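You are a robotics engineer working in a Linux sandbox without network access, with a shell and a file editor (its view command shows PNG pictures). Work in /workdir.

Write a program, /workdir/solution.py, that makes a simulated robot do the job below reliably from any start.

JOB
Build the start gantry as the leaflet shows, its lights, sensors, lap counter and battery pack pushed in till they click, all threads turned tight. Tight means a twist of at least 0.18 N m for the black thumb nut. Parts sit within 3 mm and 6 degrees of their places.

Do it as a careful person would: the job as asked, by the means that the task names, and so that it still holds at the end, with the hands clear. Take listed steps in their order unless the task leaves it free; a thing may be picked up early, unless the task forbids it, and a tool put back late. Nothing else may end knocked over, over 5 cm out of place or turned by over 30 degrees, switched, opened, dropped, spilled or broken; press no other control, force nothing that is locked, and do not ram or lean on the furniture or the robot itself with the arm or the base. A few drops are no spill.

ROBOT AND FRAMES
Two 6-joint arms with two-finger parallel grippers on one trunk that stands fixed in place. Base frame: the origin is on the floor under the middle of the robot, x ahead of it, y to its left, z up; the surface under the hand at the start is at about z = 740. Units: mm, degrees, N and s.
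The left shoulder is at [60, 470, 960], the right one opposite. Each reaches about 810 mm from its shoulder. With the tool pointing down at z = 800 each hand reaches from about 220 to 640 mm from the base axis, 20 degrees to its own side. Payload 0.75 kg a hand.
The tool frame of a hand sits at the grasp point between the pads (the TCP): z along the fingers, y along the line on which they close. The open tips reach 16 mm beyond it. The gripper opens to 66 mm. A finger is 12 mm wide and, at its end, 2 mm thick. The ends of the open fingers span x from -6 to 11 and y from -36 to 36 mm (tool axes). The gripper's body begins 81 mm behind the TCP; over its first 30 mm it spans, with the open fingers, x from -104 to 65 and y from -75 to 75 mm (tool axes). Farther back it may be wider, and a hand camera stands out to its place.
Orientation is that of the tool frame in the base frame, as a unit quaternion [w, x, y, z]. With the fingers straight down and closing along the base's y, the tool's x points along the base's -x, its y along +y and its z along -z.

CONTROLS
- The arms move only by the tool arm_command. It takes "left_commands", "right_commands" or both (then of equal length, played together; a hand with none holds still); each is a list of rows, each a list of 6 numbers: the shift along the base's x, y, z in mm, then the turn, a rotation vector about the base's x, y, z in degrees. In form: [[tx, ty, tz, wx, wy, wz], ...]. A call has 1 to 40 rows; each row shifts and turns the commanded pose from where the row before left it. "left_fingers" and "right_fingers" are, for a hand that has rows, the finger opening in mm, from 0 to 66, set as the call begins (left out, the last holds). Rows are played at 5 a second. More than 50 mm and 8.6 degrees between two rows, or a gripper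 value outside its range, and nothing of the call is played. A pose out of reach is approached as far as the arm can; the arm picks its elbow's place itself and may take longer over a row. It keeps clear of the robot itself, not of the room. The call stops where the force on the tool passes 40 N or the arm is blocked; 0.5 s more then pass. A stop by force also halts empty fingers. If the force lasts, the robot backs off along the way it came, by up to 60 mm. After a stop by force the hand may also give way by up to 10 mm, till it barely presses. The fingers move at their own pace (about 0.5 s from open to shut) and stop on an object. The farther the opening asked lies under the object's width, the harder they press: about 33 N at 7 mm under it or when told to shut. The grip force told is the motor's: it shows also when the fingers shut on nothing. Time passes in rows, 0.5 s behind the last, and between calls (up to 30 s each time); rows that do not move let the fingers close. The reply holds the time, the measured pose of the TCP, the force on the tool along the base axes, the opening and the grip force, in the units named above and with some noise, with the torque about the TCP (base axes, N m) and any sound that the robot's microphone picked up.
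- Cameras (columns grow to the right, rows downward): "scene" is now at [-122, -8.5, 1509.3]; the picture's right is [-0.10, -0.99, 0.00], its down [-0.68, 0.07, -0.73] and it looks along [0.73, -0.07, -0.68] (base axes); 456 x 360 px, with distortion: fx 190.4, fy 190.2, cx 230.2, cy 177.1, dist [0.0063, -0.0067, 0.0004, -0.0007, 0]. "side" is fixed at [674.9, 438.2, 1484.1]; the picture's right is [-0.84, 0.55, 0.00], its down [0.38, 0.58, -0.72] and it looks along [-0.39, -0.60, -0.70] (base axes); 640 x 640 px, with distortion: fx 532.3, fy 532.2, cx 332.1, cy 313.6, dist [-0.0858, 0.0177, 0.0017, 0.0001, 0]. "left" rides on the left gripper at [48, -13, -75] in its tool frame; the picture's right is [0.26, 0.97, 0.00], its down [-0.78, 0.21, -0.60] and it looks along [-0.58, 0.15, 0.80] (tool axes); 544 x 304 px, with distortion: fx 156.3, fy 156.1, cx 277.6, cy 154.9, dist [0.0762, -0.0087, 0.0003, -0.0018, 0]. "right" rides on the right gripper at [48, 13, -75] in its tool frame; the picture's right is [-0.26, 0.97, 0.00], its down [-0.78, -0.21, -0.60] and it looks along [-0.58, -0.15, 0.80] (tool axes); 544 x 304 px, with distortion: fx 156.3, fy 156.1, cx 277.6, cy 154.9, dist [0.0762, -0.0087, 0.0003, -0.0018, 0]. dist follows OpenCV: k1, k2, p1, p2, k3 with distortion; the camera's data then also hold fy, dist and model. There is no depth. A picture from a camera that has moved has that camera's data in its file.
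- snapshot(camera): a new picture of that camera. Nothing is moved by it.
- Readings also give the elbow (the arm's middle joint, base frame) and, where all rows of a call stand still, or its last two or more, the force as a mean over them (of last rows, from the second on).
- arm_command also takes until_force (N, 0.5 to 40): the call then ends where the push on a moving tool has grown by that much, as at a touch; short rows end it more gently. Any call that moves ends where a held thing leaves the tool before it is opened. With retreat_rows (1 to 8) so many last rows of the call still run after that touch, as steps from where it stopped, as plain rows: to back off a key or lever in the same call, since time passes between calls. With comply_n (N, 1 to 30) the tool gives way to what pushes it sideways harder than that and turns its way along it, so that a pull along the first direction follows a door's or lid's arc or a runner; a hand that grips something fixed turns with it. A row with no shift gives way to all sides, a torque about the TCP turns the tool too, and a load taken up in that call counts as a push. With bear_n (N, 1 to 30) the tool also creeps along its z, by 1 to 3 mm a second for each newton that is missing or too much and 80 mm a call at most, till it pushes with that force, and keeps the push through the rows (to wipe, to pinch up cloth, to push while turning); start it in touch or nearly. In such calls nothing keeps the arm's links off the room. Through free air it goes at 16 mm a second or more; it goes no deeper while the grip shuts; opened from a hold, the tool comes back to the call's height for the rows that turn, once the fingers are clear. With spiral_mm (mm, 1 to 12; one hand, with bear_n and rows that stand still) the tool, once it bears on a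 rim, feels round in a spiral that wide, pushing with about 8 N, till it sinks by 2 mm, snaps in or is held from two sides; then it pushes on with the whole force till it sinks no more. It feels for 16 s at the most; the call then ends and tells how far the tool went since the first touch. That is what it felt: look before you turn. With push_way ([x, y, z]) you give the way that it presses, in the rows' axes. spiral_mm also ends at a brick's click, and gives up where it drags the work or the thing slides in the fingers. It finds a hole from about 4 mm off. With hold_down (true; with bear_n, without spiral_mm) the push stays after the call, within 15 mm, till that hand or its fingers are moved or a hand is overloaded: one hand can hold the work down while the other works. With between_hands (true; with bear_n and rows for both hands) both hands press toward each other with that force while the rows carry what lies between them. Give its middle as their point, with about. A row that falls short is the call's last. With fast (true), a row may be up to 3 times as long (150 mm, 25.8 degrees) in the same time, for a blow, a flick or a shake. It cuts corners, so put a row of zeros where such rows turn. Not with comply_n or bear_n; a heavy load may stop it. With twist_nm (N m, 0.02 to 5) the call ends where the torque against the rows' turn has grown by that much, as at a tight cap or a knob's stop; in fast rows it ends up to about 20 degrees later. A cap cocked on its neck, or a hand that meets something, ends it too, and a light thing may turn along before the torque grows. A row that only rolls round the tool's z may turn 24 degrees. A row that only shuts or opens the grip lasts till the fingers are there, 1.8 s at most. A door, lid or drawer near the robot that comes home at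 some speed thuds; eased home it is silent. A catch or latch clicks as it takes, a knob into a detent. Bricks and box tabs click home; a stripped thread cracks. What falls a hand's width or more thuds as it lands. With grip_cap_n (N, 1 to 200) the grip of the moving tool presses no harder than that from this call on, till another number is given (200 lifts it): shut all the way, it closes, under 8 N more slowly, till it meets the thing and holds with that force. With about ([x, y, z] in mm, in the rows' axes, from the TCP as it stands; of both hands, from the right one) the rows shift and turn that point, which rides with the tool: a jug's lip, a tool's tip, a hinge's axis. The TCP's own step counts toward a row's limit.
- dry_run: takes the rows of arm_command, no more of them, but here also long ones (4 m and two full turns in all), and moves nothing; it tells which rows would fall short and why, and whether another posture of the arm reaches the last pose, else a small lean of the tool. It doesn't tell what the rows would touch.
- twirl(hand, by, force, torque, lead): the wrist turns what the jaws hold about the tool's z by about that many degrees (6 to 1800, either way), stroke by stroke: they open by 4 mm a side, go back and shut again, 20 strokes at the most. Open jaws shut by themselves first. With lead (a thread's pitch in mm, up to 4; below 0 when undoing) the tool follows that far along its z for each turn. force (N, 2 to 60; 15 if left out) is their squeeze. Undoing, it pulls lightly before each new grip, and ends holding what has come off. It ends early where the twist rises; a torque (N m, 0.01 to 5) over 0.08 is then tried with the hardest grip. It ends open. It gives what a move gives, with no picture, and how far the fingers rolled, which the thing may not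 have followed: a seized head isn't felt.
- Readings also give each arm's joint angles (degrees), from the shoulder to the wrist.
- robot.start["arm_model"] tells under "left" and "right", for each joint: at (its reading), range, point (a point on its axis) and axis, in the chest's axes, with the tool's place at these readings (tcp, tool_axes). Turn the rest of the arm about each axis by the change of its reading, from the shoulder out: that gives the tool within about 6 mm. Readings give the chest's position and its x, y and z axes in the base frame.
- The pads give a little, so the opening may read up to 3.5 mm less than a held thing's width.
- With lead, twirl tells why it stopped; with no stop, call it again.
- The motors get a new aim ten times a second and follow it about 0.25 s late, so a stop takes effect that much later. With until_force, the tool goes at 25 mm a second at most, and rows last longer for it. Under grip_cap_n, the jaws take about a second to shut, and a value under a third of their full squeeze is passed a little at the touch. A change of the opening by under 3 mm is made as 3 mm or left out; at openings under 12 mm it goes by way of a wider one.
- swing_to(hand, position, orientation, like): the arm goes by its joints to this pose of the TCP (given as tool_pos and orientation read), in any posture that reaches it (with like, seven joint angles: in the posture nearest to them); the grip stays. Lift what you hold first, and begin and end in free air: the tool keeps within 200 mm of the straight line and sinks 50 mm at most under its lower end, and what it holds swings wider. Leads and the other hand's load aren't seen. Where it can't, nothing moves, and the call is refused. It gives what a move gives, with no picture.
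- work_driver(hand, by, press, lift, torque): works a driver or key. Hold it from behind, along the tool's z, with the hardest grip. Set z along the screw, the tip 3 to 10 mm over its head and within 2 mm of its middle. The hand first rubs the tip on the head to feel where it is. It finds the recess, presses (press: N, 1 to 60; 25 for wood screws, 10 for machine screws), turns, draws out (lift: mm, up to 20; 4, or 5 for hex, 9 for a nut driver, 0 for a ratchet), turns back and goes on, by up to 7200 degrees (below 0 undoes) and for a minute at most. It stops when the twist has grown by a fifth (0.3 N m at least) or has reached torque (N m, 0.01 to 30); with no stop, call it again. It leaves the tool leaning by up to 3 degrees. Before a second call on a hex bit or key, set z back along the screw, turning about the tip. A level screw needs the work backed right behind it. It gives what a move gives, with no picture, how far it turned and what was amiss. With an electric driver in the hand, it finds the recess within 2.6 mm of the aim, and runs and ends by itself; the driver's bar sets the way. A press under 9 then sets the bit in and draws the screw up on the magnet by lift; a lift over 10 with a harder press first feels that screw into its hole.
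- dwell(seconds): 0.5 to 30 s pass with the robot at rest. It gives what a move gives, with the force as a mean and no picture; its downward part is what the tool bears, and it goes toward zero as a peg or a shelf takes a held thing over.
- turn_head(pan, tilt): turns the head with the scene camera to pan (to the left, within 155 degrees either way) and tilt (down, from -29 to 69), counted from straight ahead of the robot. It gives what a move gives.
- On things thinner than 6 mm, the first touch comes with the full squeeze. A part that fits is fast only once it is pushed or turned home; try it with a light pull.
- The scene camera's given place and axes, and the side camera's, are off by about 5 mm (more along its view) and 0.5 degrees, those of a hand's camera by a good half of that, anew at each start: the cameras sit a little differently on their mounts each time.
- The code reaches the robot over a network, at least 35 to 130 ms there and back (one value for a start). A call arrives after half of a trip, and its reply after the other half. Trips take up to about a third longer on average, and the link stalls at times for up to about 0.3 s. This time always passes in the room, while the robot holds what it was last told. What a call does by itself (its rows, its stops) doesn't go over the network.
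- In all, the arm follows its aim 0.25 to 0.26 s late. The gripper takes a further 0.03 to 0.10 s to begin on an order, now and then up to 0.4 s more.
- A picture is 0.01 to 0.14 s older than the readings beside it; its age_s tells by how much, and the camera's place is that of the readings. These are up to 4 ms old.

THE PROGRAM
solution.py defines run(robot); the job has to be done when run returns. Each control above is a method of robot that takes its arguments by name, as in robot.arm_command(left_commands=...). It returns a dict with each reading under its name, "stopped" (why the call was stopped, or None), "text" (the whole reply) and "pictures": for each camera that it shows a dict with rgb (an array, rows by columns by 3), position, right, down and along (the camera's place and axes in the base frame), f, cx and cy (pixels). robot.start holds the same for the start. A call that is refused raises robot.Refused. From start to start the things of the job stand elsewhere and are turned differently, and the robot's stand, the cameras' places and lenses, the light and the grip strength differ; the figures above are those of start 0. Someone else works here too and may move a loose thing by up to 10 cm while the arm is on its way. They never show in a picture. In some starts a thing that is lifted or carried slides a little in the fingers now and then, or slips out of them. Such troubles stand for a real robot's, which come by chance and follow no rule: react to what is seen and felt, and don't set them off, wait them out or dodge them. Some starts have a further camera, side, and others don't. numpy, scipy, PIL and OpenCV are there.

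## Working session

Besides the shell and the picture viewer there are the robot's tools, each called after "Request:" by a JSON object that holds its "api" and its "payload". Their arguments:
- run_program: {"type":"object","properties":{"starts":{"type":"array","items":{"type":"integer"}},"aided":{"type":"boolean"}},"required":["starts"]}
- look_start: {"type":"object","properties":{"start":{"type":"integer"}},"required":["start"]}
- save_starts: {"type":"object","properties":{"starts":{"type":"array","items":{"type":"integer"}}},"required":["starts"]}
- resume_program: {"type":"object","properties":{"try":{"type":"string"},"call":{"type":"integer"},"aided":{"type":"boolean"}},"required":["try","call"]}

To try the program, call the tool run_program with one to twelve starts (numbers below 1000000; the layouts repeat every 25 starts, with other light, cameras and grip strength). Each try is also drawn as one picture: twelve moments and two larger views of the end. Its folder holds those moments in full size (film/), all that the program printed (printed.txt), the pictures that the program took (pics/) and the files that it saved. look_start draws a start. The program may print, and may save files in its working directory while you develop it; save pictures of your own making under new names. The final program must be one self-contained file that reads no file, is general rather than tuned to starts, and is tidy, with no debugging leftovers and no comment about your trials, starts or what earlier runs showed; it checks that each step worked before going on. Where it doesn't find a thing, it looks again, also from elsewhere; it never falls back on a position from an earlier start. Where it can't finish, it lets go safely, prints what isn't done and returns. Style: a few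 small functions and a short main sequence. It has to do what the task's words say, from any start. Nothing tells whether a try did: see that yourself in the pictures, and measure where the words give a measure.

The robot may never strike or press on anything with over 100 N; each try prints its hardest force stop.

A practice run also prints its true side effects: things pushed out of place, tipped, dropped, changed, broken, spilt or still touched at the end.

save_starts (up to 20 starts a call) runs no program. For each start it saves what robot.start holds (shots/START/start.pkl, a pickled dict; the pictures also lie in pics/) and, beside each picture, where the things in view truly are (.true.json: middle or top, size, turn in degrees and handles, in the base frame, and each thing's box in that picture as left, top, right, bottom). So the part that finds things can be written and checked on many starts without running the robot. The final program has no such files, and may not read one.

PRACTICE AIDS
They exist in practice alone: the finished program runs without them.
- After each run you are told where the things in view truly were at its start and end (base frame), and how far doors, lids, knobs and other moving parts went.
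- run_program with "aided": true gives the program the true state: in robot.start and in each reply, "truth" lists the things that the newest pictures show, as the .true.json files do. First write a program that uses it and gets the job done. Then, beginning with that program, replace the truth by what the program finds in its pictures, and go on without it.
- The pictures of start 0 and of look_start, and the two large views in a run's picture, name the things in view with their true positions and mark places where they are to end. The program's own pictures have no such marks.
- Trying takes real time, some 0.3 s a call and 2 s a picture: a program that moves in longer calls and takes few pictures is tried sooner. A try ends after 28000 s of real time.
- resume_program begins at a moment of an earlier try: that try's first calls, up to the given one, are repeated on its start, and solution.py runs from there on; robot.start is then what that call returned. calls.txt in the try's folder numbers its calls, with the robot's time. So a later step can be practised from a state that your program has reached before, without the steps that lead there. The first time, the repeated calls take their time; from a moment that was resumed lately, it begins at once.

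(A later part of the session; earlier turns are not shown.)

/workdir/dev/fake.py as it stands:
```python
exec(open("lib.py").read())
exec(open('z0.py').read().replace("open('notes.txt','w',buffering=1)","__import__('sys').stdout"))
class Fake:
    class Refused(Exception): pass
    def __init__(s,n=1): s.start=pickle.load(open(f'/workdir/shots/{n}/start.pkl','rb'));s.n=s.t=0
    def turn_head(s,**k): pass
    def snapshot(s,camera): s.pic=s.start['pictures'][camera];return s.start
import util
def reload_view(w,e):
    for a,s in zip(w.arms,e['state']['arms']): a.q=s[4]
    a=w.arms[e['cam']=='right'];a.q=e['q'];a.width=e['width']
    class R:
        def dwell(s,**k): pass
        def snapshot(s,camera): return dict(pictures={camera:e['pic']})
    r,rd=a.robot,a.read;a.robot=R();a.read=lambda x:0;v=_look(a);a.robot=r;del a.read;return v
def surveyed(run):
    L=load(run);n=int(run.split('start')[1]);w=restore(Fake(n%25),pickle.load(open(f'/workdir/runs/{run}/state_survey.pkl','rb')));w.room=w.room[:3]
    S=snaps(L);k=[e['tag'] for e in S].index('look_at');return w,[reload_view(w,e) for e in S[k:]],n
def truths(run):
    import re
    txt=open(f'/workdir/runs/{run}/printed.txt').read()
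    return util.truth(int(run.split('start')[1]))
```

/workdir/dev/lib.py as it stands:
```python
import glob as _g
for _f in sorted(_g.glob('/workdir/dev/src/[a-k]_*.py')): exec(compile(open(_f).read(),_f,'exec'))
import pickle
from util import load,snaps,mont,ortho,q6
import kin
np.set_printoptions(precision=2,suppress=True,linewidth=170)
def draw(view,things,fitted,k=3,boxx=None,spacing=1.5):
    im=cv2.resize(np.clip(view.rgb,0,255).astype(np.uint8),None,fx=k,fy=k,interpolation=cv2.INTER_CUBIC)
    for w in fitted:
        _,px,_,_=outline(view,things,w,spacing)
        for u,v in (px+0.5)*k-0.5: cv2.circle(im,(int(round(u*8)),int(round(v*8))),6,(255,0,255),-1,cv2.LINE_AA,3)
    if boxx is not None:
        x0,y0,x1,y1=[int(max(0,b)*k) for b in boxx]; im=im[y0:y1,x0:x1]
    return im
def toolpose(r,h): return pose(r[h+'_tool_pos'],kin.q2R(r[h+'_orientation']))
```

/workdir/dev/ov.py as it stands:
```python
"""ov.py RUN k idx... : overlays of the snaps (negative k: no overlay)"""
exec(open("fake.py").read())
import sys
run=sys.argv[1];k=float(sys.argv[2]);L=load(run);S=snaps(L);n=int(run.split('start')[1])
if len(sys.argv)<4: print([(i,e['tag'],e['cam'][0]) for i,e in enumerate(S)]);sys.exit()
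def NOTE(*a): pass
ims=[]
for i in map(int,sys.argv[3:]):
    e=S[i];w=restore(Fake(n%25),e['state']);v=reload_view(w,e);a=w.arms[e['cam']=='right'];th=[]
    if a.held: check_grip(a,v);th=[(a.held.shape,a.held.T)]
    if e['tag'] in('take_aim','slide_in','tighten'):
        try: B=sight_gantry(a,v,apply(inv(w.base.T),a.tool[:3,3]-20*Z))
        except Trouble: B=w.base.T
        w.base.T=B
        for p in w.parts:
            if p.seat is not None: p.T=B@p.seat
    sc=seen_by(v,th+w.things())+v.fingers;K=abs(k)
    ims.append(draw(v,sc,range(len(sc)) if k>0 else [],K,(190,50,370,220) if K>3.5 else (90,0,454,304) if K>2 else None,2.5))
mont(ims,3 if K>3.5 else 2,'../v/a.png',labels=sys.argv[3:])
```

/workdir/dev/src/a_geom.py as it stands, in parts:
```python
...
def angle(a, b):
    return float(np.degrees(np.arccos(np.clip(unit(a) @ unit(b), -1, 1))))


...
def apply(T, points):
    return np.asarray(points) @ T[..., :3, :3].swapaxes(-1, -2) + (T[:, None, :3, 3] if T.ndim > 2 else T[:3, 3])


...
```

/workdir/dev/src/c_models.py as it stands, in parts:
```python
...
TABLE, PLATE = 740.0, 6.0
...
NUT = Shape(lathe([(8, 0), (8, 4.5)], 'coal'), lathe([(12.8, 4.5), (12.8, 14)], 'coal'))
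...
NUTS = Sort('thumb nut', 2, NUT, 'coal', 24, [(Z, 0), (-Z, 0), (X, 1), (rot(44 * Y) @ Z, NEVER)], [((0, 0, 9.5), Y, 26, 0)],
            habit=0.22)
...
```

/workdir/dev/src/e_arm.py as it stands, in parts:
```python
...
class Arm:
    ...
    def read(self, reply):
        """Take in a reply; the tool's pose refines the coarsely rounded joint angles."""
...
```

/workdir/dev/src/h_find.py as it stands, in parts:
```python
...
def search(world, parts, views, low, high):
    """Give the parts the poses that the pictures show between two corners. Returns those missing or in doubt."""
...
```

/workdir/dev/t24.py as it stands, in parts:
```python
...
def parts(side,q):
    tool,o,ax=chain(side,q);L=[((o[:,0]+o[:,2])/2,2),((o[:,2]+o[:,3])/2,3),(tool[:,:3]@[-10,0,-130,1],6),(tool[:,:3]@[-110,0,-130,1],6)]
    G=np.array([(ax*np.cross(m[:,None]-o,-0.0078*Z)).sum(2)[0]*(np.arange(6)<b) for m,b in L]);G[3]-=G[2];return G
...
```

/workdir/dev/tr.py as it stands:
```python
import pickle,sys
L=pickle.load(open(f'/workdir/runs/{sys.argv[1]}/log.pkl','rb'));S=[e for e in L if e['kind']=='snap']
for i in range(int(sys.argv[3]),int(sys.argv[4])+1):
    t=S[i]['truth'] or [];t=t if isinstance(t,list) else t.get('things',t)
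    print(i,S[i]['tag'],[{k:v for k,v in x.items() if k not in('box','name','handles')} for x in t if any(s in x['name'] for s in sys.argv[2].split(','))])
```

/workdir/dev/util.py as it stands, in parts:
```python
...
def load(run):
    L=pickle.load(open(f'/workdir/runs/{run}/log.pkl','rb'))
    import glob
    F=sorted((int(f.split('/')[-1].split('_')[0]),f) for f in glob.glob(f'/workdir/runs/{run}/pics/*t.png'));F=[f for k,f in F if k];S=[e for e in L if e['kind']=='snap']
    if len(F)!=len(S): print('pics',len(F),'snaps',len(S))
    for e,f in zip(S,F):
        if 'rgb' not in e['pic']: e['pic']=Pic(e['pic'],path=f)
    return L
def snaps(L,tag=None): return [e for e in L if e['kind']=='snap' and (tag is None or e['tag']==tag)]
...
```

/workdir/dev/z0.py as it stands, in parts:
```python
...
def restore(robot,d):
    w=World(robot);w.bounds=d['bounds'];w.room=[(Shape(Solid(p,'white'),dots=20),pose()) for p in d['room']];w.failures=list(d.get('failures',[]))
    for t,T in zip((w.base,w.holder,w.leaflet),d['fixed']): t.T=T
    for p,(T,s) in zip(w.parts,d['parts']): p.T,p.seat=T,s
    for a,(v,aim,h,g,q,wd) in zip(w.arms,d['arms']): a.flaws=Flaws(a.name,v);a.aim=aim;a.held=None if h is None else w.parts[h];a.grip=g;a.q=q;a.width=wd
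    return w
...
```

View /workdir/v/a.png

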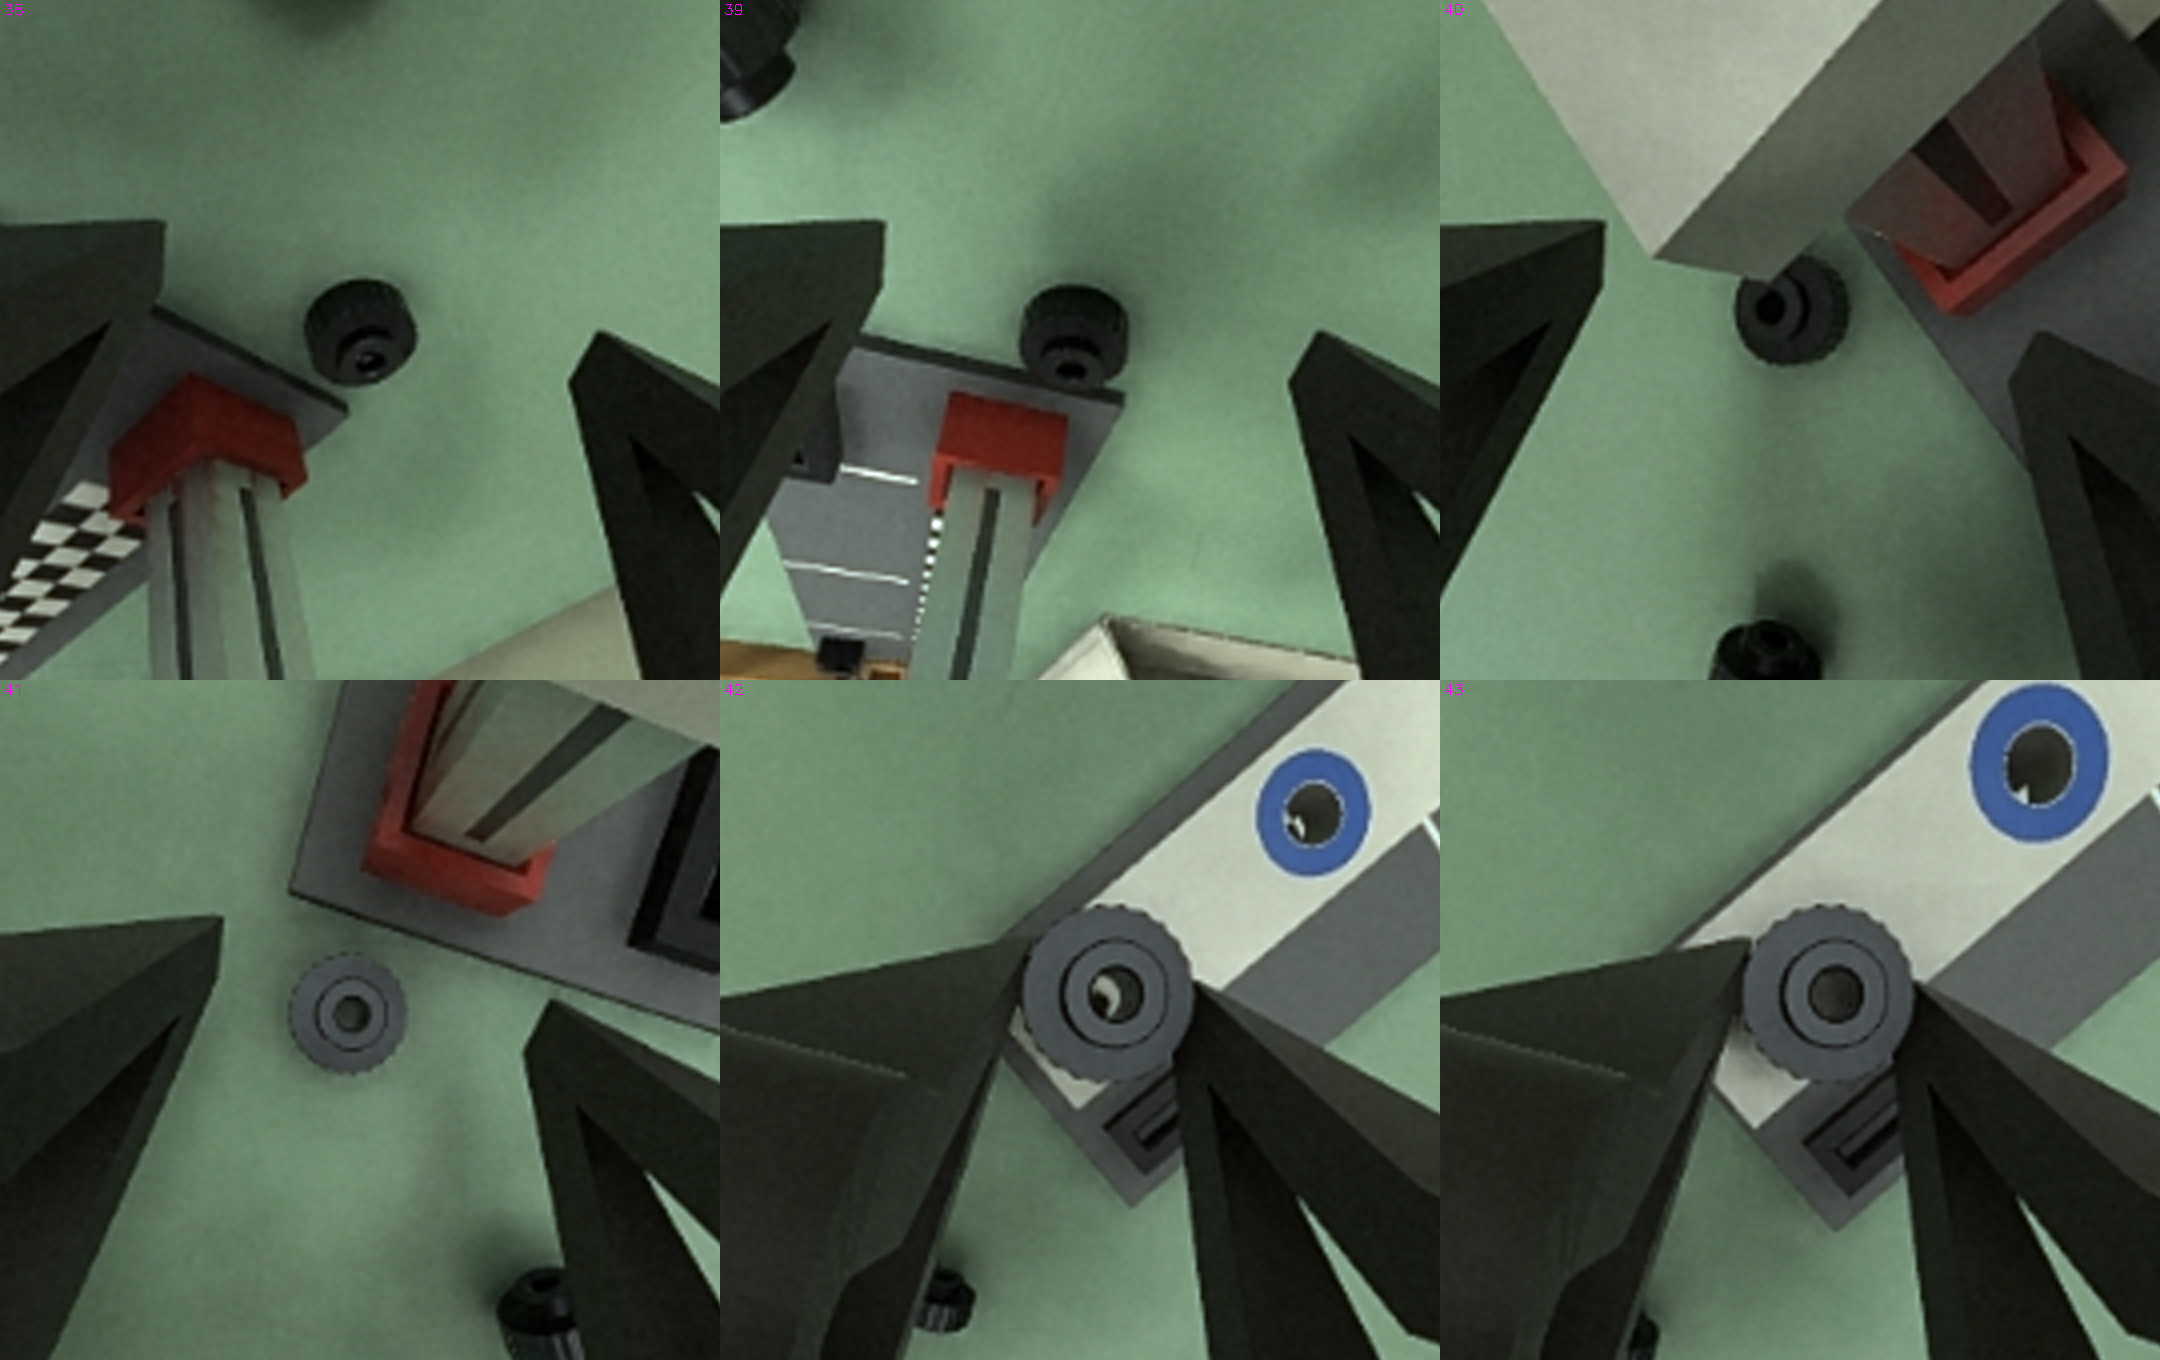

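```bash
cd /workdir/dev; cat > cases.py <<'E'
exec(open("fake.py").read())
import glob,sys
def cases(pattern):
    """(run, first snap, count, sort name) for each re-search"""
    for r in sorted(glob.glob('/workdir/runs/'+pattern)):
        run=r.split('/')[-1];S=snaps(load(run));N=open(r+'/notes.txt').read()
        names=re.findall(r'\*\* TROUBLE the (.*?) (?:is not where it was|is out of reach)',N);names=[n for n in names if n!='base']
        i=0 if run.startswith('032') else next((k for k,e in enumerate(S) if e['tag']=='pick'),len(S))
        while i<len(S):
            if S[i]['tag']=='look_at':
                j=i
                while j<len(S) and S[j]['tag']=='look_at': j+=1
                yield run,S,i,j
                i=j
            else: i+=1
def setup(run,S,i,j):
    n=int(run.split('start')[1]);w=restore(Fake(n%25),S[i]['state']);w.room=w.room[:3]
    if j>=len(S): return None
    after=S[j]['state']['parts'];ch=[k for k,(p,(T,_)) in enumerate(zip(w.parts,after)) if p.T is not None and T is not None and p.seat is None and np.abs(p.T-T).max()>1e-6]
    if not ch: return None
    k=max(ch,key=lambda k:np.linalg.norm((w.parts[k].T-after[k][0])[:3,3]));part=w.parts[k];part.losses=1
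    tr=[x for e in S[i:j+1] for x in (e['truth'] or [])];b=[x for x in tr if x['name']=='start line base']
    off=np.r_[w.base.T[:2,3]-b[0]['centre'][:2],0] if b else 0*Z
    C=[x for x in tr if part.sort.name.split()[0] in x['name'] and part.sort.name.split()[-1] in x['name']]
    found=apply(after[k][0],part.shape.middle);x=min(C,key=lambda x:np.linalg.norm(found-off-x['centre'])) if C else None
    return w,part,x,off
E
cat > t71.py <<'E'
exec(open("cases.py").read())
def NOTE(*a): pass
NUTS.habit=0
_app=appraise;R=[]
def appraise(w,p,results,views):
    q=_app(w,p,results,views);R.append((results,q));return q
for pat in sys.argv[1:]:
  for run,S,i,j in cases(pat):
    o=setup(run,S,i,j)
    if not o or o[1].sort is not NUTS: continue
    w,part,x,off=o;near=part.middle;V=[reload_view(w,e) for e in S[i:min(j,i+6)]];R.clear()
    d=search(w,[part],V,near-150,near+150)
    if part.T is None: print(run,i,'none');continue
    res,q=[r for r in R if any(T is part.T or np.allclose(T,part.T) for T,_ in r[0])][-1]
    best={}
    for (T,a),qq in zip(res,q):
        k=int(round(angle(T[:3,2],Z)/45))*45
        if qq>best.get(k,(-9,))[0]: best[k]=(qq,a,apply(T,NUT.points)[:,2].min()-TABLE)
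    print(run,i,len(V),'true',x['tilt'],'doubt' if d else '',' '.join('%d: %.2f (%.2f h%.1f)'%(k,*v) for k,v in sorted(best.items())),flush=True)
E
(python3 t71.py '032*' > /tmp/a.txt 2>&1 & python3 t71.py '02[467]*' > /tmp/b.txt 2>&1; wait); cat /tmp/a.txt /tmp/b.txt
```

```text
032_start184 27 5 true 127 doubt 0: 1.19 (0.76 h3.5) 45: 1.12 (0.68 h1.3) 90: 0.97 (0.56 h-0.3) 180: 1.17 (0.74 h6.3)
032_start184 38 3 true 0 doubt 0: 1.38 (0.92 h0.7) 45: 1.14 (0.73 h-1.7) 90: 0.99 (0.60 h-2.0) 180: 1.24 (0.78 h4.8)
032_start185 33 3 true 0  0: 1.27 (0.81 h0.3) 45: 1.07 (0.65 h-0.3) 180: 1.10 (0.66 h3.3)
032_start185 44 3 true 0 doubt 0: 1.18 (0.77 h0.8) 45: 1.19 (0.79 h-1.4) 180: 1.05 (0.63 h4.4)
032_start186 41 3 true 0 doubt 0: 1.00 (0.58 h0.2) 45: 0.95 (0.55 h-2.5) 90: 0.89 (0.52 h-0.8) 180: 0.90 (0.50 h3.9)
032_start186 50 3 true 0 doubt 0: 1.21 (0.79 h-1.3) 45: 1.03 (0.63 h-2.6) 180: 1.13 (0.71 h2.7)
032_start186 54 4 true 0 doubt 0: 1.30 (0.83 h0.0) 45: 1.14 (0.69 h-2.3) 90: 0.96 (0.58 h-3.4) 180: 1.31 (0.84 h4.2)
032_start188 31 3 true 90  45: 0.93 (0.54 h0.4) 90: 1.29 (0.87 h0.6)
032_start188 35 6 true 180 doubt 0: 1.25 (0.78 h-3.9) 45: 0.96 (0.51 h-6.9) 180: 1.35 (0.87 h0.3)
032_start190 34 4 true 90  0: 0.73 (0.45 h-0.3) 45: 0.68 (0.40 h3.2) 90: 1.21 (0.87 h0.1)
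032_start192 60 4 true 0 doubt 0: 0.97 (0.65 h102.6) 45: 0.71 (0.40 h96.9) 90: 0.72 (0.49 h96.6) 180: 0.87 (0.52 h105.1)
032_start195 46 6 true 180 doubt 0: 1.25 (0.79 h-5.5) 45: 0.82 (0.39 h-7.3) 180: 1.40 (0.94 h-1.2)
032_start196 37 6 true 180 doubt 0: 1.29 (0.84 h-4.4) 45: 0.88 (0.46 h-7.1) 180: 1.41 (0.95 h-0.1)
024_start141 73 3 true 58 doubt 0: 0.94 (0.49 h0.9) 45: 0.90 (0.45 h-1.3) 135: 0.87 (0.41 h-0.4) 180: 0.88 (0.41 h0.0)
026_start151 50 3 true 0 doubt 0: 1.30 (0.92 h-0.1) 45: 1.06 (0.67 h-2.4) 90: 0.81 (0.45 h-2.1) 180: 1.20 (0.80 h3.8)
026_start164 80 3 true 0 doubt 0: 1.32 (0.87 h-0.3) 45: 1.10 (0.67 h-2.6) 180: 1.20 (0.76 h3.6)
026_start166 49 3 true 0 doubt 0: 1.32 (0.89 h0.9) 45: 1.19 (0.76 h-1.0) 180: 1.20 (0.76 h4.8)
027_start190 63 3 true 0 doubt 0: 1.28 (0.84 h-0.2) 45: 1.11 (0.68 h-2.2) 90: 0.74 (0.39 h0.5) 180: 1.13 (0.70 h3.7)
027_start192 65 3 true 0 doubt 0: 1.17 (0.76 h-0.3) 45: 1.06 (0.67 h-1.7) 90: 1.02 (0.65 h-1.4) 180: 1.08 (0.66 h2.4)
```

```bash
cd /workdir/dev; python3 tr.py 032_start184 nut 27 34 | cut -c1-250 | sed "s/'size.*'yaw'//" | cut -c1-120; python3 ov.py 032_start184 -4 30 31 32 ; cp ../v/a.png ../v/b.png;  python3 ov.py 024_start141 -4 73 75 76; python3 -c "
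import cv2,numpy as np
a=cv2.imread('/workdir/v/b.png');b=cv2.imread('/workdir/v/a.png');cv2.imwrite('/workdir/v/a.png',cv2.resize(np.vstack([a,b]),None,fx=.6,fy=.6,interpolation=cv2.INTER_AREA))"
```

```text
27 look_at [{'centre': [466.0, 192.0, 755.0], : -89.0, 'tilt': 0, 'foot_top_z': [740.0, 755.0]}]
28 look_at [{'centre': [466.0, 192.0, 755.0], : -89.0, 'tilt': 0, 'foot_top_z': [740.0, 755.0]}]
29 look_at [{'centre': [466.0, 192.0, 755.0], : -89.0, 'tilt': 0, 'foot_top_z': [740.0, 755.0]}]
30 look_at [{'centre': [466.0, 192.0, 755.0], : -89.0, 'tilt': 0, 'foot_top_z': [740.0, 755.0]}]
31 look_at [{'centre': [466.0, 192.0, 755.0], : -89.0, 'tilt': 0, 'foot_top_z': [740.0, 755.0]}]
32 pick [{'centre': [466.0, 192.0, 755.0], : -89.0, 'tilt': 0, 'foot_top_z': [740.0, 755.0]}]
33 take_aim [{'centre': [463.0, 85.0, 888.0], : -89.0, 'tilt': 0, 'foot_top_z': [740.0, 755.0]}]
34 take_aim [{'centre': [460.0, 79.0, 866.0], : -89.0, 'tilt': 0, 'foot_top_z': [740.0, 755.0]}]
```

View /workdir/v/a.png

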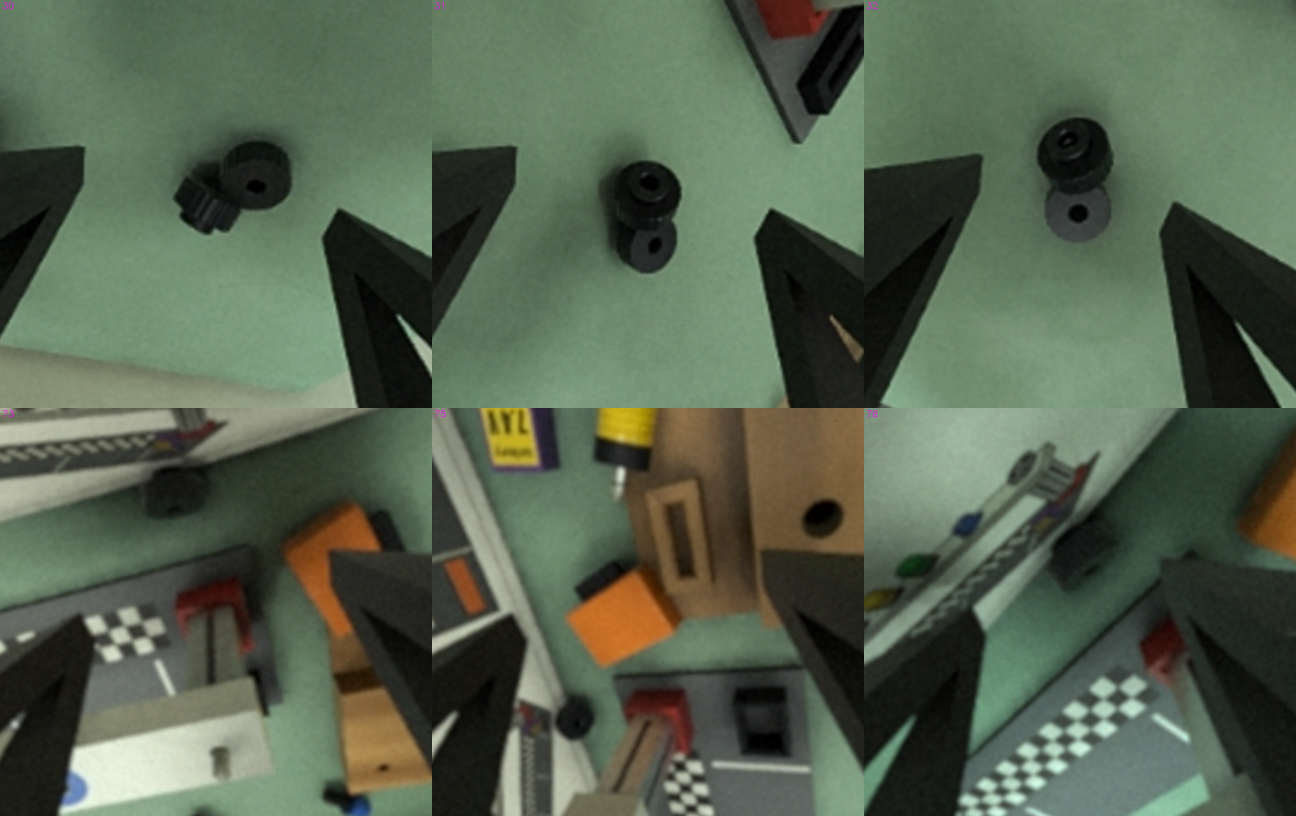

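```bash
cd /workdir/dev; ls; wc -l src/*.py; ls /workdir
```

```text
all30.sh
bench.py
bench.sh
build.sh
cal.pkl
cal2.pkl
cases.py
cmds.py
crop.py
dims.py
dims2.py
dry.py
e2.py
e3.py
e4.py
ed.py
fake.py
found.pkl
head.py
keys.pkl
keys.py
kin.py
lib.py
mem.log
ov.py
ov2.py
refind.py
res.sh
seg.sh
sh.py
src
src_old1
src_old2
src_old3
src_old4
src_old5
src_old6
t1.py
t10.py
t11.py
t12.py
t13.py
t14.py
t15.py
t16.py
t17.py
t18.py
t19.py
t2.py
t20.py
t21.py
t22.py
t23.py
t24.py
t25.py
t26.py
t27.py
t28.py
t29.py
t3.py
t30.py
t31.py
t32.py
t33.py
t34.py
t35.py
t36.py
t37.py
t38.py
t4.py
t40.py
t41.py
t42.py
t43.py
t44.py
t45.py
t46.py
t47.py
t48.py
t49.py
t5.py
t50.py
t51.py
t52.py
t53.py
t54.py
t55.py
t56.py
t57.py
t6.py
t60.py
t61.py
t62.py
t63.py
t64.py
t65.py
t66.py
t67.py
t68.py
t69.py
t7.py
t70.py
t71.py
t8.py
t9.py
tr.py
util.py
x0.py
x1.py
y0.py
y1.py
y2.py
y3.py
y4.py
yz.py
z0.py
z1.py
z2.py
z3.py
z4.py
   78 src/a_geom.py
  113 src/b_shapes.py
  109 src/c_models.py
  262 src/d_vision.py
  177 src/e_arm.py
  188 src/f_world.py
  139 src/g_look.py
  221 src/h_find.py
  127 src/i_plan.py
  404 src/j_skills.py
  131 src/k_main.py
 1949 total
__pycache__
dev
kin0.py
pics
runs
shots
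solution.py
start0
up.py
v
```

```bash
cd /workdir/dev; cat src/a_*.py src/b_*.py src/c_*.py
```

```text
import re
from contextlib import suppress

import cv2
import numpy as np
from scipy.optimize import least_squares
from scipy.spatial import ConvexHull
from scipy.spatial.transform import Rotation

# ---------------------------------------------------------------- geometry
# A pose is a 4x4 matrix, or a stack of them; lengths are in mm and angles in degrees.

X, Y, Z = np.eye(3)


def unit(v):
    return np.asarray(v, float) / (np.linalg.norm(v, axis=-1, keepdims=True) + 1e-12)


def rot(vector):
    return Rotation.from_rotvec(np.array(vector, float), degrees=True).as_matrix()


def grid(*ranges):
    return np.stack(np.meshgrid(*ranges, indexing='ij'), -1).astype(float)


def rotvec(R):
    return Rotation.from_matrix(np.array(R[..., :3, :3])).as_rotvec(degrees=True)


def angle(a, b):
    return float(np.degrees(np.arccos(np.clip(unit(a) @ unit(b), -1, 1))))


def wrap(a, period=360.0):
    return (a + period / 2) % period - period / 2


def heading(v):
    return float(np.degrees(np.arctan2(v[1], v[0])))


def level(azimuth):
    return rot(azimuth * Z) @ X


def align(a, b):
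    """The shortest turn that takes direction a to direction b."""
    return rot(unit(np.cross(a, b) + 1e-6 * Y) * angle(a, b))


def pose(p=(0, 0, 0), R=np.eye(3)):
    T = np.zeros(np.broadcast_shapes(np.shape(p)[:-1], np.shape(R)[:-2]) + (4, 4))
    T[..., :3, :3], T[..., :3, 3], T[..., 3, 3] = R, p, 1
    return T


def inv(T):
    return np.linalg.inv(T)


def apply(T, points):
    return np.asarray(points) @ T[..., :3, :3].swapaxes(-1, -2) + (T[:, None, :3, 3] if T.ndim > 2 else T[:3, 3])


def shifted(T, shift):
    return pose(T[..., :3, 3] + shift, T[..., :3, :3])


def nudged(T, step):
    """T shifted by step[:3] and turned by step[3:] about its own origin, in the outer axes."""
    return pose(T[..., :3, 3] + step[..., :3], rot(step[..., 3:]) @ T[..., :3, :3])


def difference(A, B):
    """The step that nudges B onto A."""
    return np.concatenate([A[..., :3, 3] - B[..., :3, 3], rotvec(A[..., :3, :3] @ B[..., :3, :3].swapaxes(-1, -2))], -1)


# ---------------------------------------------------------------- shapes
# Every thing is a list of convex solids of one colour each.

# name: typical red, green and blue; hue and its tolerance; the ranges of saturation and of brightness
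COLOURS = dict(table=((118, 148, 118), 120, 40, (0.11, 0.42), (45, 400)),
               mirror=((105, 125, 105), 0, 200, (-1, 2), (-99, 400)),
               plate=((82, 82, 82), 0, 200, (-1, 0.17), (50, 135)),
               white=((215, 213, 195), 20, 200, (-1, 0.17), (140, 400)),
               steel=((165, 160, 145), 45, 55, (-1, 0.3), (75, 400)),
               black=((32, 32, 32), 0, 200, (-1, 0.45), (-99, 72)),
               coal=((40, 42, 41), 0, 200, (-1, 2), (-99, 130)),
               pit=((35, 32, 28), 0, 200, (-1, 2), (-99, 85)),
               hand=((25, 25, 22), 0, 200, (-1, 2), (-99, 50)),
               red=((165, 42, 33), 2, 12, (0.45, 2), (35, 400)),
               orange=((205, 110, 40), 23, 8, (0.64, 2), (50, 400)),
               wood=((150, 115, 68), 35, 10, (0.33, 0.7), (40, 400)),
               yellow=((200, 165, 35), 48, 10, (0.5, 2), (50, 400)),
               olive=((75, 88, 62), 85, 35, (0.15, 0.5), (30, 150)),
               green=((38, 135, 58), 133, 25, (0.46, 2), (30, 400)),
               blue=((42, 80, 150), 218, 22, (0.35, 2), (35, 400)),
               purple=((85, 42, 115), 275, 30, (0.28, 2), (25, 400)))
CODE = {name: i for i, name in enumerate(COLOURS)}
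PALETTE = np.array([entry[0] for entry in COLOURS.values()], float)


class Solid:
    """A convex body. With `face` it is a print on a surface that looks that way."""

    def __init__(self, points, colour, face=None, traced=True):
        points = np.asarray(points, float)
        if face is not None:
            points = np.vstack([points, points - 0.02 * np.asarray(face)])
        hull = ConvexHull(points)
        planes = hull.equations
        self.points, self.colour, self.flat = points[hull.vertices], CODE[colour], face is not None
        self.planes = planes[np.unique(planes.round(4) + 0.0, axis=0, return_index=True)[1]]
        self.middle = (points.min(0) + points.max(0)) / 2
        self.radius = np.linalg.norm(points - self.middle, axis=1).max()
        self.half, self.round = points.max(0) - self.middle, len(points) > 40
        self.facets = np.concatenate([points[hull.simplices], planes[:, None, :3]], 1)
        self.edges = []
        for i, neighbours in enumerate(hull.neighbors if traced else []):
            for k, j in enumerate(neighbours):
                n, m = planes[i, :3], planes[j, :3]
                if i < j and n @ m < 0.9999 and (face is None or max(n @ face, m @ face) > 0.99):
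                    ends = points[np.delete(hull.simplices[i], k)]
                    self.edges.append(np.vstack([ends, n, m] if face is None else [ends, face, face]))

    def height(self, points):
        """About how far points lie outside the solid."""
        return (points @ self.planes[:, :3].T + self.planes[:, 3]).max(-1)

    def distance(self, points):
        """How far points lie outside the box or the upright cylinder round the solid."""
        offsets = np.abs(points - self.middle)
        if self.round:
            offsets[:, :2] = np.hypot(offsets[:, :1], offsets[:, 1:2]) * [1, 0] - [0, 1e3]
        offsets -= self.half
        return np.linalg.norm(np.maximum(offsets, 0), axis=1) + np.minimum(offsets.max(1), 0)

    def entry(self, origin, rays):
        """How far each unit ray goes till it enters the solid."""
        slope = rays @ self.planes[:, :3].T
        t = -(self.planes[:, :3] @ origin + self.planes[:, 3]) / np.where(slope == 0, 1e-12, slope)
        first, last = np.where(slope < 0, t, 0).max(1), np.where(slope >= 0, t, np.inf).min(1)
        return np.where((first <= last) & (last > 0), first, np.inf)


class Shape:
    def __init__(self, *solids, dots=500):
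        self.solids = solids
        self.edges = np.array([e for s in solids for e in s.edges]).reshape(-1, 4, 3)
        self.owner = np.array([i for i, s in enumerate(solids) for _ in s.edges], int)
        self.points = np.vstack([s.points for s in solids])
        self.middle = (self.points.min(0) + self.points.max(0)) / 2
        self.radius = np.linalg.norm(self.points - self.middle, axis=1).max()
        self.scatter(dots)

    def scatter(self, count):
        """Spread dots evenly over the outer surface, each with its normal and colour."""
        a, b, c, normals = np.vstack([s.facets for s in self.solids]).transpose(1, 0, 2)
        owners = np.array([i for i, s in enumerate(self.solids) for _ in s.facets])
        areas = np.linalg.norm(np.cross(b - a, c - a), axis=1) / 2
        self.dot_area, k = areas.sum() / count, np.arange(count) + 0.5
        i = np.searchsorted(np.cumsum(areas), k * self.dot_area)
        u, v = np.sqrt((np.cumsum(areas)[i] - k * self.dot_area) / areas[i])[:, None], (k * 0.618034 % 1)[:, None]
        dots = a[i] + u * ((b - a)[i] + v * (c - b)[i])
        lifted = dots + np.multiply.outer([0.05, 0.1, 0.15, 0.2], normals[i]) - 0.01 * normals[i]
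        bare = np.all([(s.height(lifted) > 0).all(0) | (owners[i] == j) for j, s in enumerate(self.solids)], 0)
        self.dots, self.normals = dots[bare], normals[i][bare]
        self.colours = np.array([s.colour for s in self.solids])[owners[i][bare]]


def box(xs, ys, zs, colour, **options):
    return Solid([(x, y, z) for x in np.atleast_1d(xs) for y in np.atleast_1d(ys) for z in np.atleast_1d(zs)],
                 colour, **options)


def bevelled(xs, ys, zs, bevel, colour):
    corners = grid(xs, ys, zs).reshape(-1, 3)
    return Solid(np.vstack([corners - bevel * np.sign(corners - corners.mean(0)) * (1 - axis) for axis in (X, Y, Z)]), colour)


def lathe(profile, colour, x=0.0, y=0.0, **options):
    turns = np.radians(np.arange(7.5, 360, 15))
    return Solid([(x + 1.005 * r * np.cos(a), y + 1.005 * r * np.sin(a), z) for r, z in profile for a in turns],
                 colour, **options)


def span(middle, width):
    return middle - width / 2, middle + width / 2


# ---------------------------------------------------------------- the things
# A thing's frame lies at the middle of its foot, with the axes that it has in the finished gantry.

TABLE, PLATE = 740.0, 6.0


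def socket(x, y, outer, inner, top, colour):
    (a, b), (c, d), (e, f), (g, h) = span(x, outer[0]), span(y, outer[1]), span(x, inner[0]), span(y, inner[1])
    return [box(xs, ys, (PLATE, top), colour)
            for xs, ys in [((a, e), (c, d)), ((f, b), (c, d)), ((e, f), (c, g)), ((e, f), (h, d))]]


def base_shape(squares):
    solids = [box(span(0, 110), span(0, 350), (0, PLATE), 'plate'),
              box((9.5, 39.5), span(0, 239), PLATE + 0.2, 'black' if squares else 'mirror', face=Z)]
    solids += [box(span(14.5 + 10 * i, 10), span(9.955 * (11.5 - j), 9.955), PLATE + 0.25, 'white', face=Z)
               for i in range(3) for j in range(24) if squares and (i + j) % 2 == 0]
    solids += [box((-54.3, 2.3), span(y, 3.2), PLATE + 0.1, 'white', face=Z) for y in (-108, 0, 108)]
    solids += [] if squares else [box(span(0, 140), span(0, 380), 0, 'table', face=Z)]
    solids += socket(-33, 140, (22.8, 46.8), (8.8, 32.8), 16.5, 'black')
    solids += socket(-33, -148, (26.3, 35.3), (18.3, 27.3), 21.8, 'black')
    for y in (-150, 150):
        solids += socket(25, y, (33.1, 33.1), (22.8, 22.8), 25.6, 'red')
    return Shape(*solids, dots=1200)


def post_shape(*upper):
    """A post. Its sides mirror the table, or the light ceiling where one, given by its azimuth, is the upper."""
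    groove, side = box(11.05, span(0, 3.8), (24, 78), 'pit', face=X), box(11.025, span(0, 22), (0, 80), 'steel', face=X)
    return Shape(box(span(0, 22), span(0, 22), (0, 80), 'mirror'), box(span(0, 22), span(0, 22), 80.05, 'steel', face=Z),
                 lathe([(3, 80), (3, 106)], 'steel'),
                 *[Solid(side.points @ rot(a * Z).T, 'steel', face=level(a)) for a in upper],
                 *[Solid(groove.points @ rot(a * Z).T, 'pit', face=level(a)) for a in range(0, 360, 90)], dots=900)


def beam_shape():
    rings = [(88, 'blue', 12.3, 6.3), (40, 'red', 9.4, 3.2), (0, 'yellow', 9.4, 3.2), (-40, 'green', 9.4, 3.2),
             (-88, 'blue', 12.3, 6.3)]
    return Shape(box(span(0, 32), span(0, 332), (0, 16), 'white'),
                 *[lathe([(outer, 16.05)], colour, y=y, face=Z) for y, colour, outer, _ in rings],
                 *[lathe([(inner, 16.1)], 'pit', y=y, face=Z) for y, _, _, inner in rings],
                 *[lathe([(3.3, 16.1)], 'pit', y=y, face=Z) for y in (-150, 150)], dots=1500)


def light_shape(colour):
    dome = [(11, 22)] + [(11 * np.cos(a), 36 + 8 * np.sin(a)) for a in np.radians([0, 20, 40, 60, 78])]
    return Shape(lathe([(1.2, 0), (3, 3), (3, 13)], 'steel'), lathe([(12, 13), (12, 22)], 'black'), lathe(dome, colour))


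def finger_shape(side):
    tip = [(-2.2, 0, 16.5), (-2.2, 1.2, 16.5), (8.1, 0, 16.5), (8.1, 1.2, 16.5), (19.1, 4.4, -35.5), (19.1, 21.2, -35.5),
           (-25.9, 6, -54.5), (-25.9, 20, -54.5)]
    root = [(x, y, z) for x, z in [(19.1, -35.5), (23, -44.5), (28, -49.5), (30.5, -56), (28, -62), (-10, -62), (-10, -55)]
            for y in (7, 24)]
    return Shape(Solid(np.multiply(tip, [1, side, 1]), 'hand'), Solid(np.multiply(root, [1, side, 1]), 'hand', traced=False))


BASE, BLURRED_BASE, POST, BEAM = base_shape(True), base_shape(False), post_shape(), beam_shape()
LYING_POSTS = [(level(a), post_shape(a)) for a in range(0, 360, 90)]
LIGHTS = {colour: light_shape(colour) for colour in ('red', 'yellow', 'green')}
NUT = Shape(lathe([(8, 0), (8, 4.5)], 'coal'), lathe([(12.8, 4.5), (12.8, 14)], 'coal'))
SENSOR = Shape(lathe([(4.5, 0), (6, 1.5), (6, 22)], 'black'), lathe([(10, 22), (10, 35), (9, 37.2), (7, 38)], 'blue'),
               lathe([(3.5, 38.3)], 'white', face=Z))
COUNTER = Shape(box(span(0, 8), span(0, 31), (0, 10), 'black'), bevelled(span(0, 18), span(0, 54), (10, 46), 0.75, 'orange'),
                box(-9.05, span(0, 50), (19, 44), 'olive', face=-X))
BATTERY = Shape(bevelled(span(0, 17.5), span(0, 26.5), (0, 48), 0.8, 'purple'),
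                box(-8.8, span(0, 23), (18.5, 45), 'yellow', face=-X))
HOLDER = Shape(box((-78, 21), span(0, 138), (0, 24), 'wood'), box((21, 77), span(0, 138), (0, 4), 'wood'),
               box(span(54, 20), span(25, 46), (4, 16), 'wood'), box(span(54, 9), span(25, 34), 16.05, 'pit', face=Z),
               *[lathe([(4.2, 24.05)], 'pit', -54, y, face=Z) for y in (-45.5, 0, 45.5)],
               *[lathe([(6.7, 24.05)], 'pit', -4, y, face=Z) for y in (-26, 26)])
EASEL = pose(R=rot(27 * Y))
LEAFLET = Shape(*[box((0, 3), (y, y + 105), (z, z + 99), 'white') for y in range(-210, 210, 105) for z in (0, 99, 198)])
FINGERS = {side: finger_shape(side) for side in (-1, 1)}
TIPS = np.array([2.8, 0, 16.5])  # between the ends of the fingers, in the tool's frame


class Sort:
    """What the parts of one kind share.

    colour is the one to look for; fold is the symmetry about z; rests are the directions that may point up, each with
    the cost of setting the part down so; the first of them is likelier by `habit`; holds are (point, closing axis,
    width, cost) for the fingers.
    """

    def __init__(self, name, count, shape, colour, fold, rests, holds, habit=0.04):
        self.name, self.count, self.shape, self.colour = name, count, shape, CODE[colour]
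        self.spins = pose(R=rot(np.outer(np.arange(fold) * 360 / fold, Z)))
        self.patch = np.flatnonzero(np.isin(shape.colours, [self.colour, CODE['mirror']]))
        self.rests, self.holds, self.habit = rests, holds, habit


NEVER = np.inf
BEAMS = Sort('beam', 1, BEAM, 'yellow', 1, [(Z, 0)],
             [((0, y, 10), rot(tilt * Y) @ X, 32, abs(y) / 25 + abs(tilt) / 8) for y in (-20, 0, 20) for tilt in (-12, 0, 12)])
COUNTERS = Sort('lap counter', 1, COUNTER, 'orange', 1, [(X, 0), (-X, 0), (Y, 1), (-Y, 1), (-Z, 0.5), (Z, 2.5)],
                [((0, 0, 30), Y, 54, 0), ((0, 0, 23), Z, 46, 0.5), *[((0, y, 31), X, 18, 1) for y in (-14, 0, 14)]])
BATTERIES = Sort('battery pack', 1, BATTERY, 'purple', 1, [(-X, 0), (X, 0), (Y, 0.2), (-Y, 0.2), (Z, 0.7), (-Z, 0.7)],
                 [((0, 0, 24), Y, 26.5, 0), ((0, 0, 35), Y, 26.5, 0), ((0, 0, 33), X, 17.5, 0), ((0, 0, 24), Z, 48, 0.5)])
LAMPS = [Sort(colour + ' light', 1, shape, colour, 24, [(rot(4 * Y) @ X, 0.5), (Z, NEVER)],
              [((0, 0, 30), Y, 22, 0), ((0, 0, 22), Z, 44, 0.5)]) for colour, shape in LIGHTS.items()]
SENSORS = Sort('lane sensor', 2, SENSOR, 'blue', 24, [(X, 0.5), (rot(-11 * Y) @ X, NEVER), (-Z, NEVER), (Z, NEVER)],
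               [((0, 0, 31), Y, 20, 0), ((0, 0, 19), Z, 38, 0.5)])
POSTS = Sort('post', 2, POST, 'steel', 4, [(Z, 0), (X, 0)], [((0, 0, 64), Y, 22, 0), ((0, 0, 42), Y, 22, 4), ((0, 0, 16), Y, 22, 4)])
NUTS = Sort('thumb nut', 2, NUT, 'coal', 24, [(Z, 0), (-Z, 0), (X, 1), (rot(44 * Y) @ Z, NEVER)], [((0, 0, 9.5), Y, 26, 0)],
            habit=0.22)
SORTS = [BEAMS, COUNTERS, BATTERIES, *LAMPS, SENSORS, POSTS, NUTS]
```

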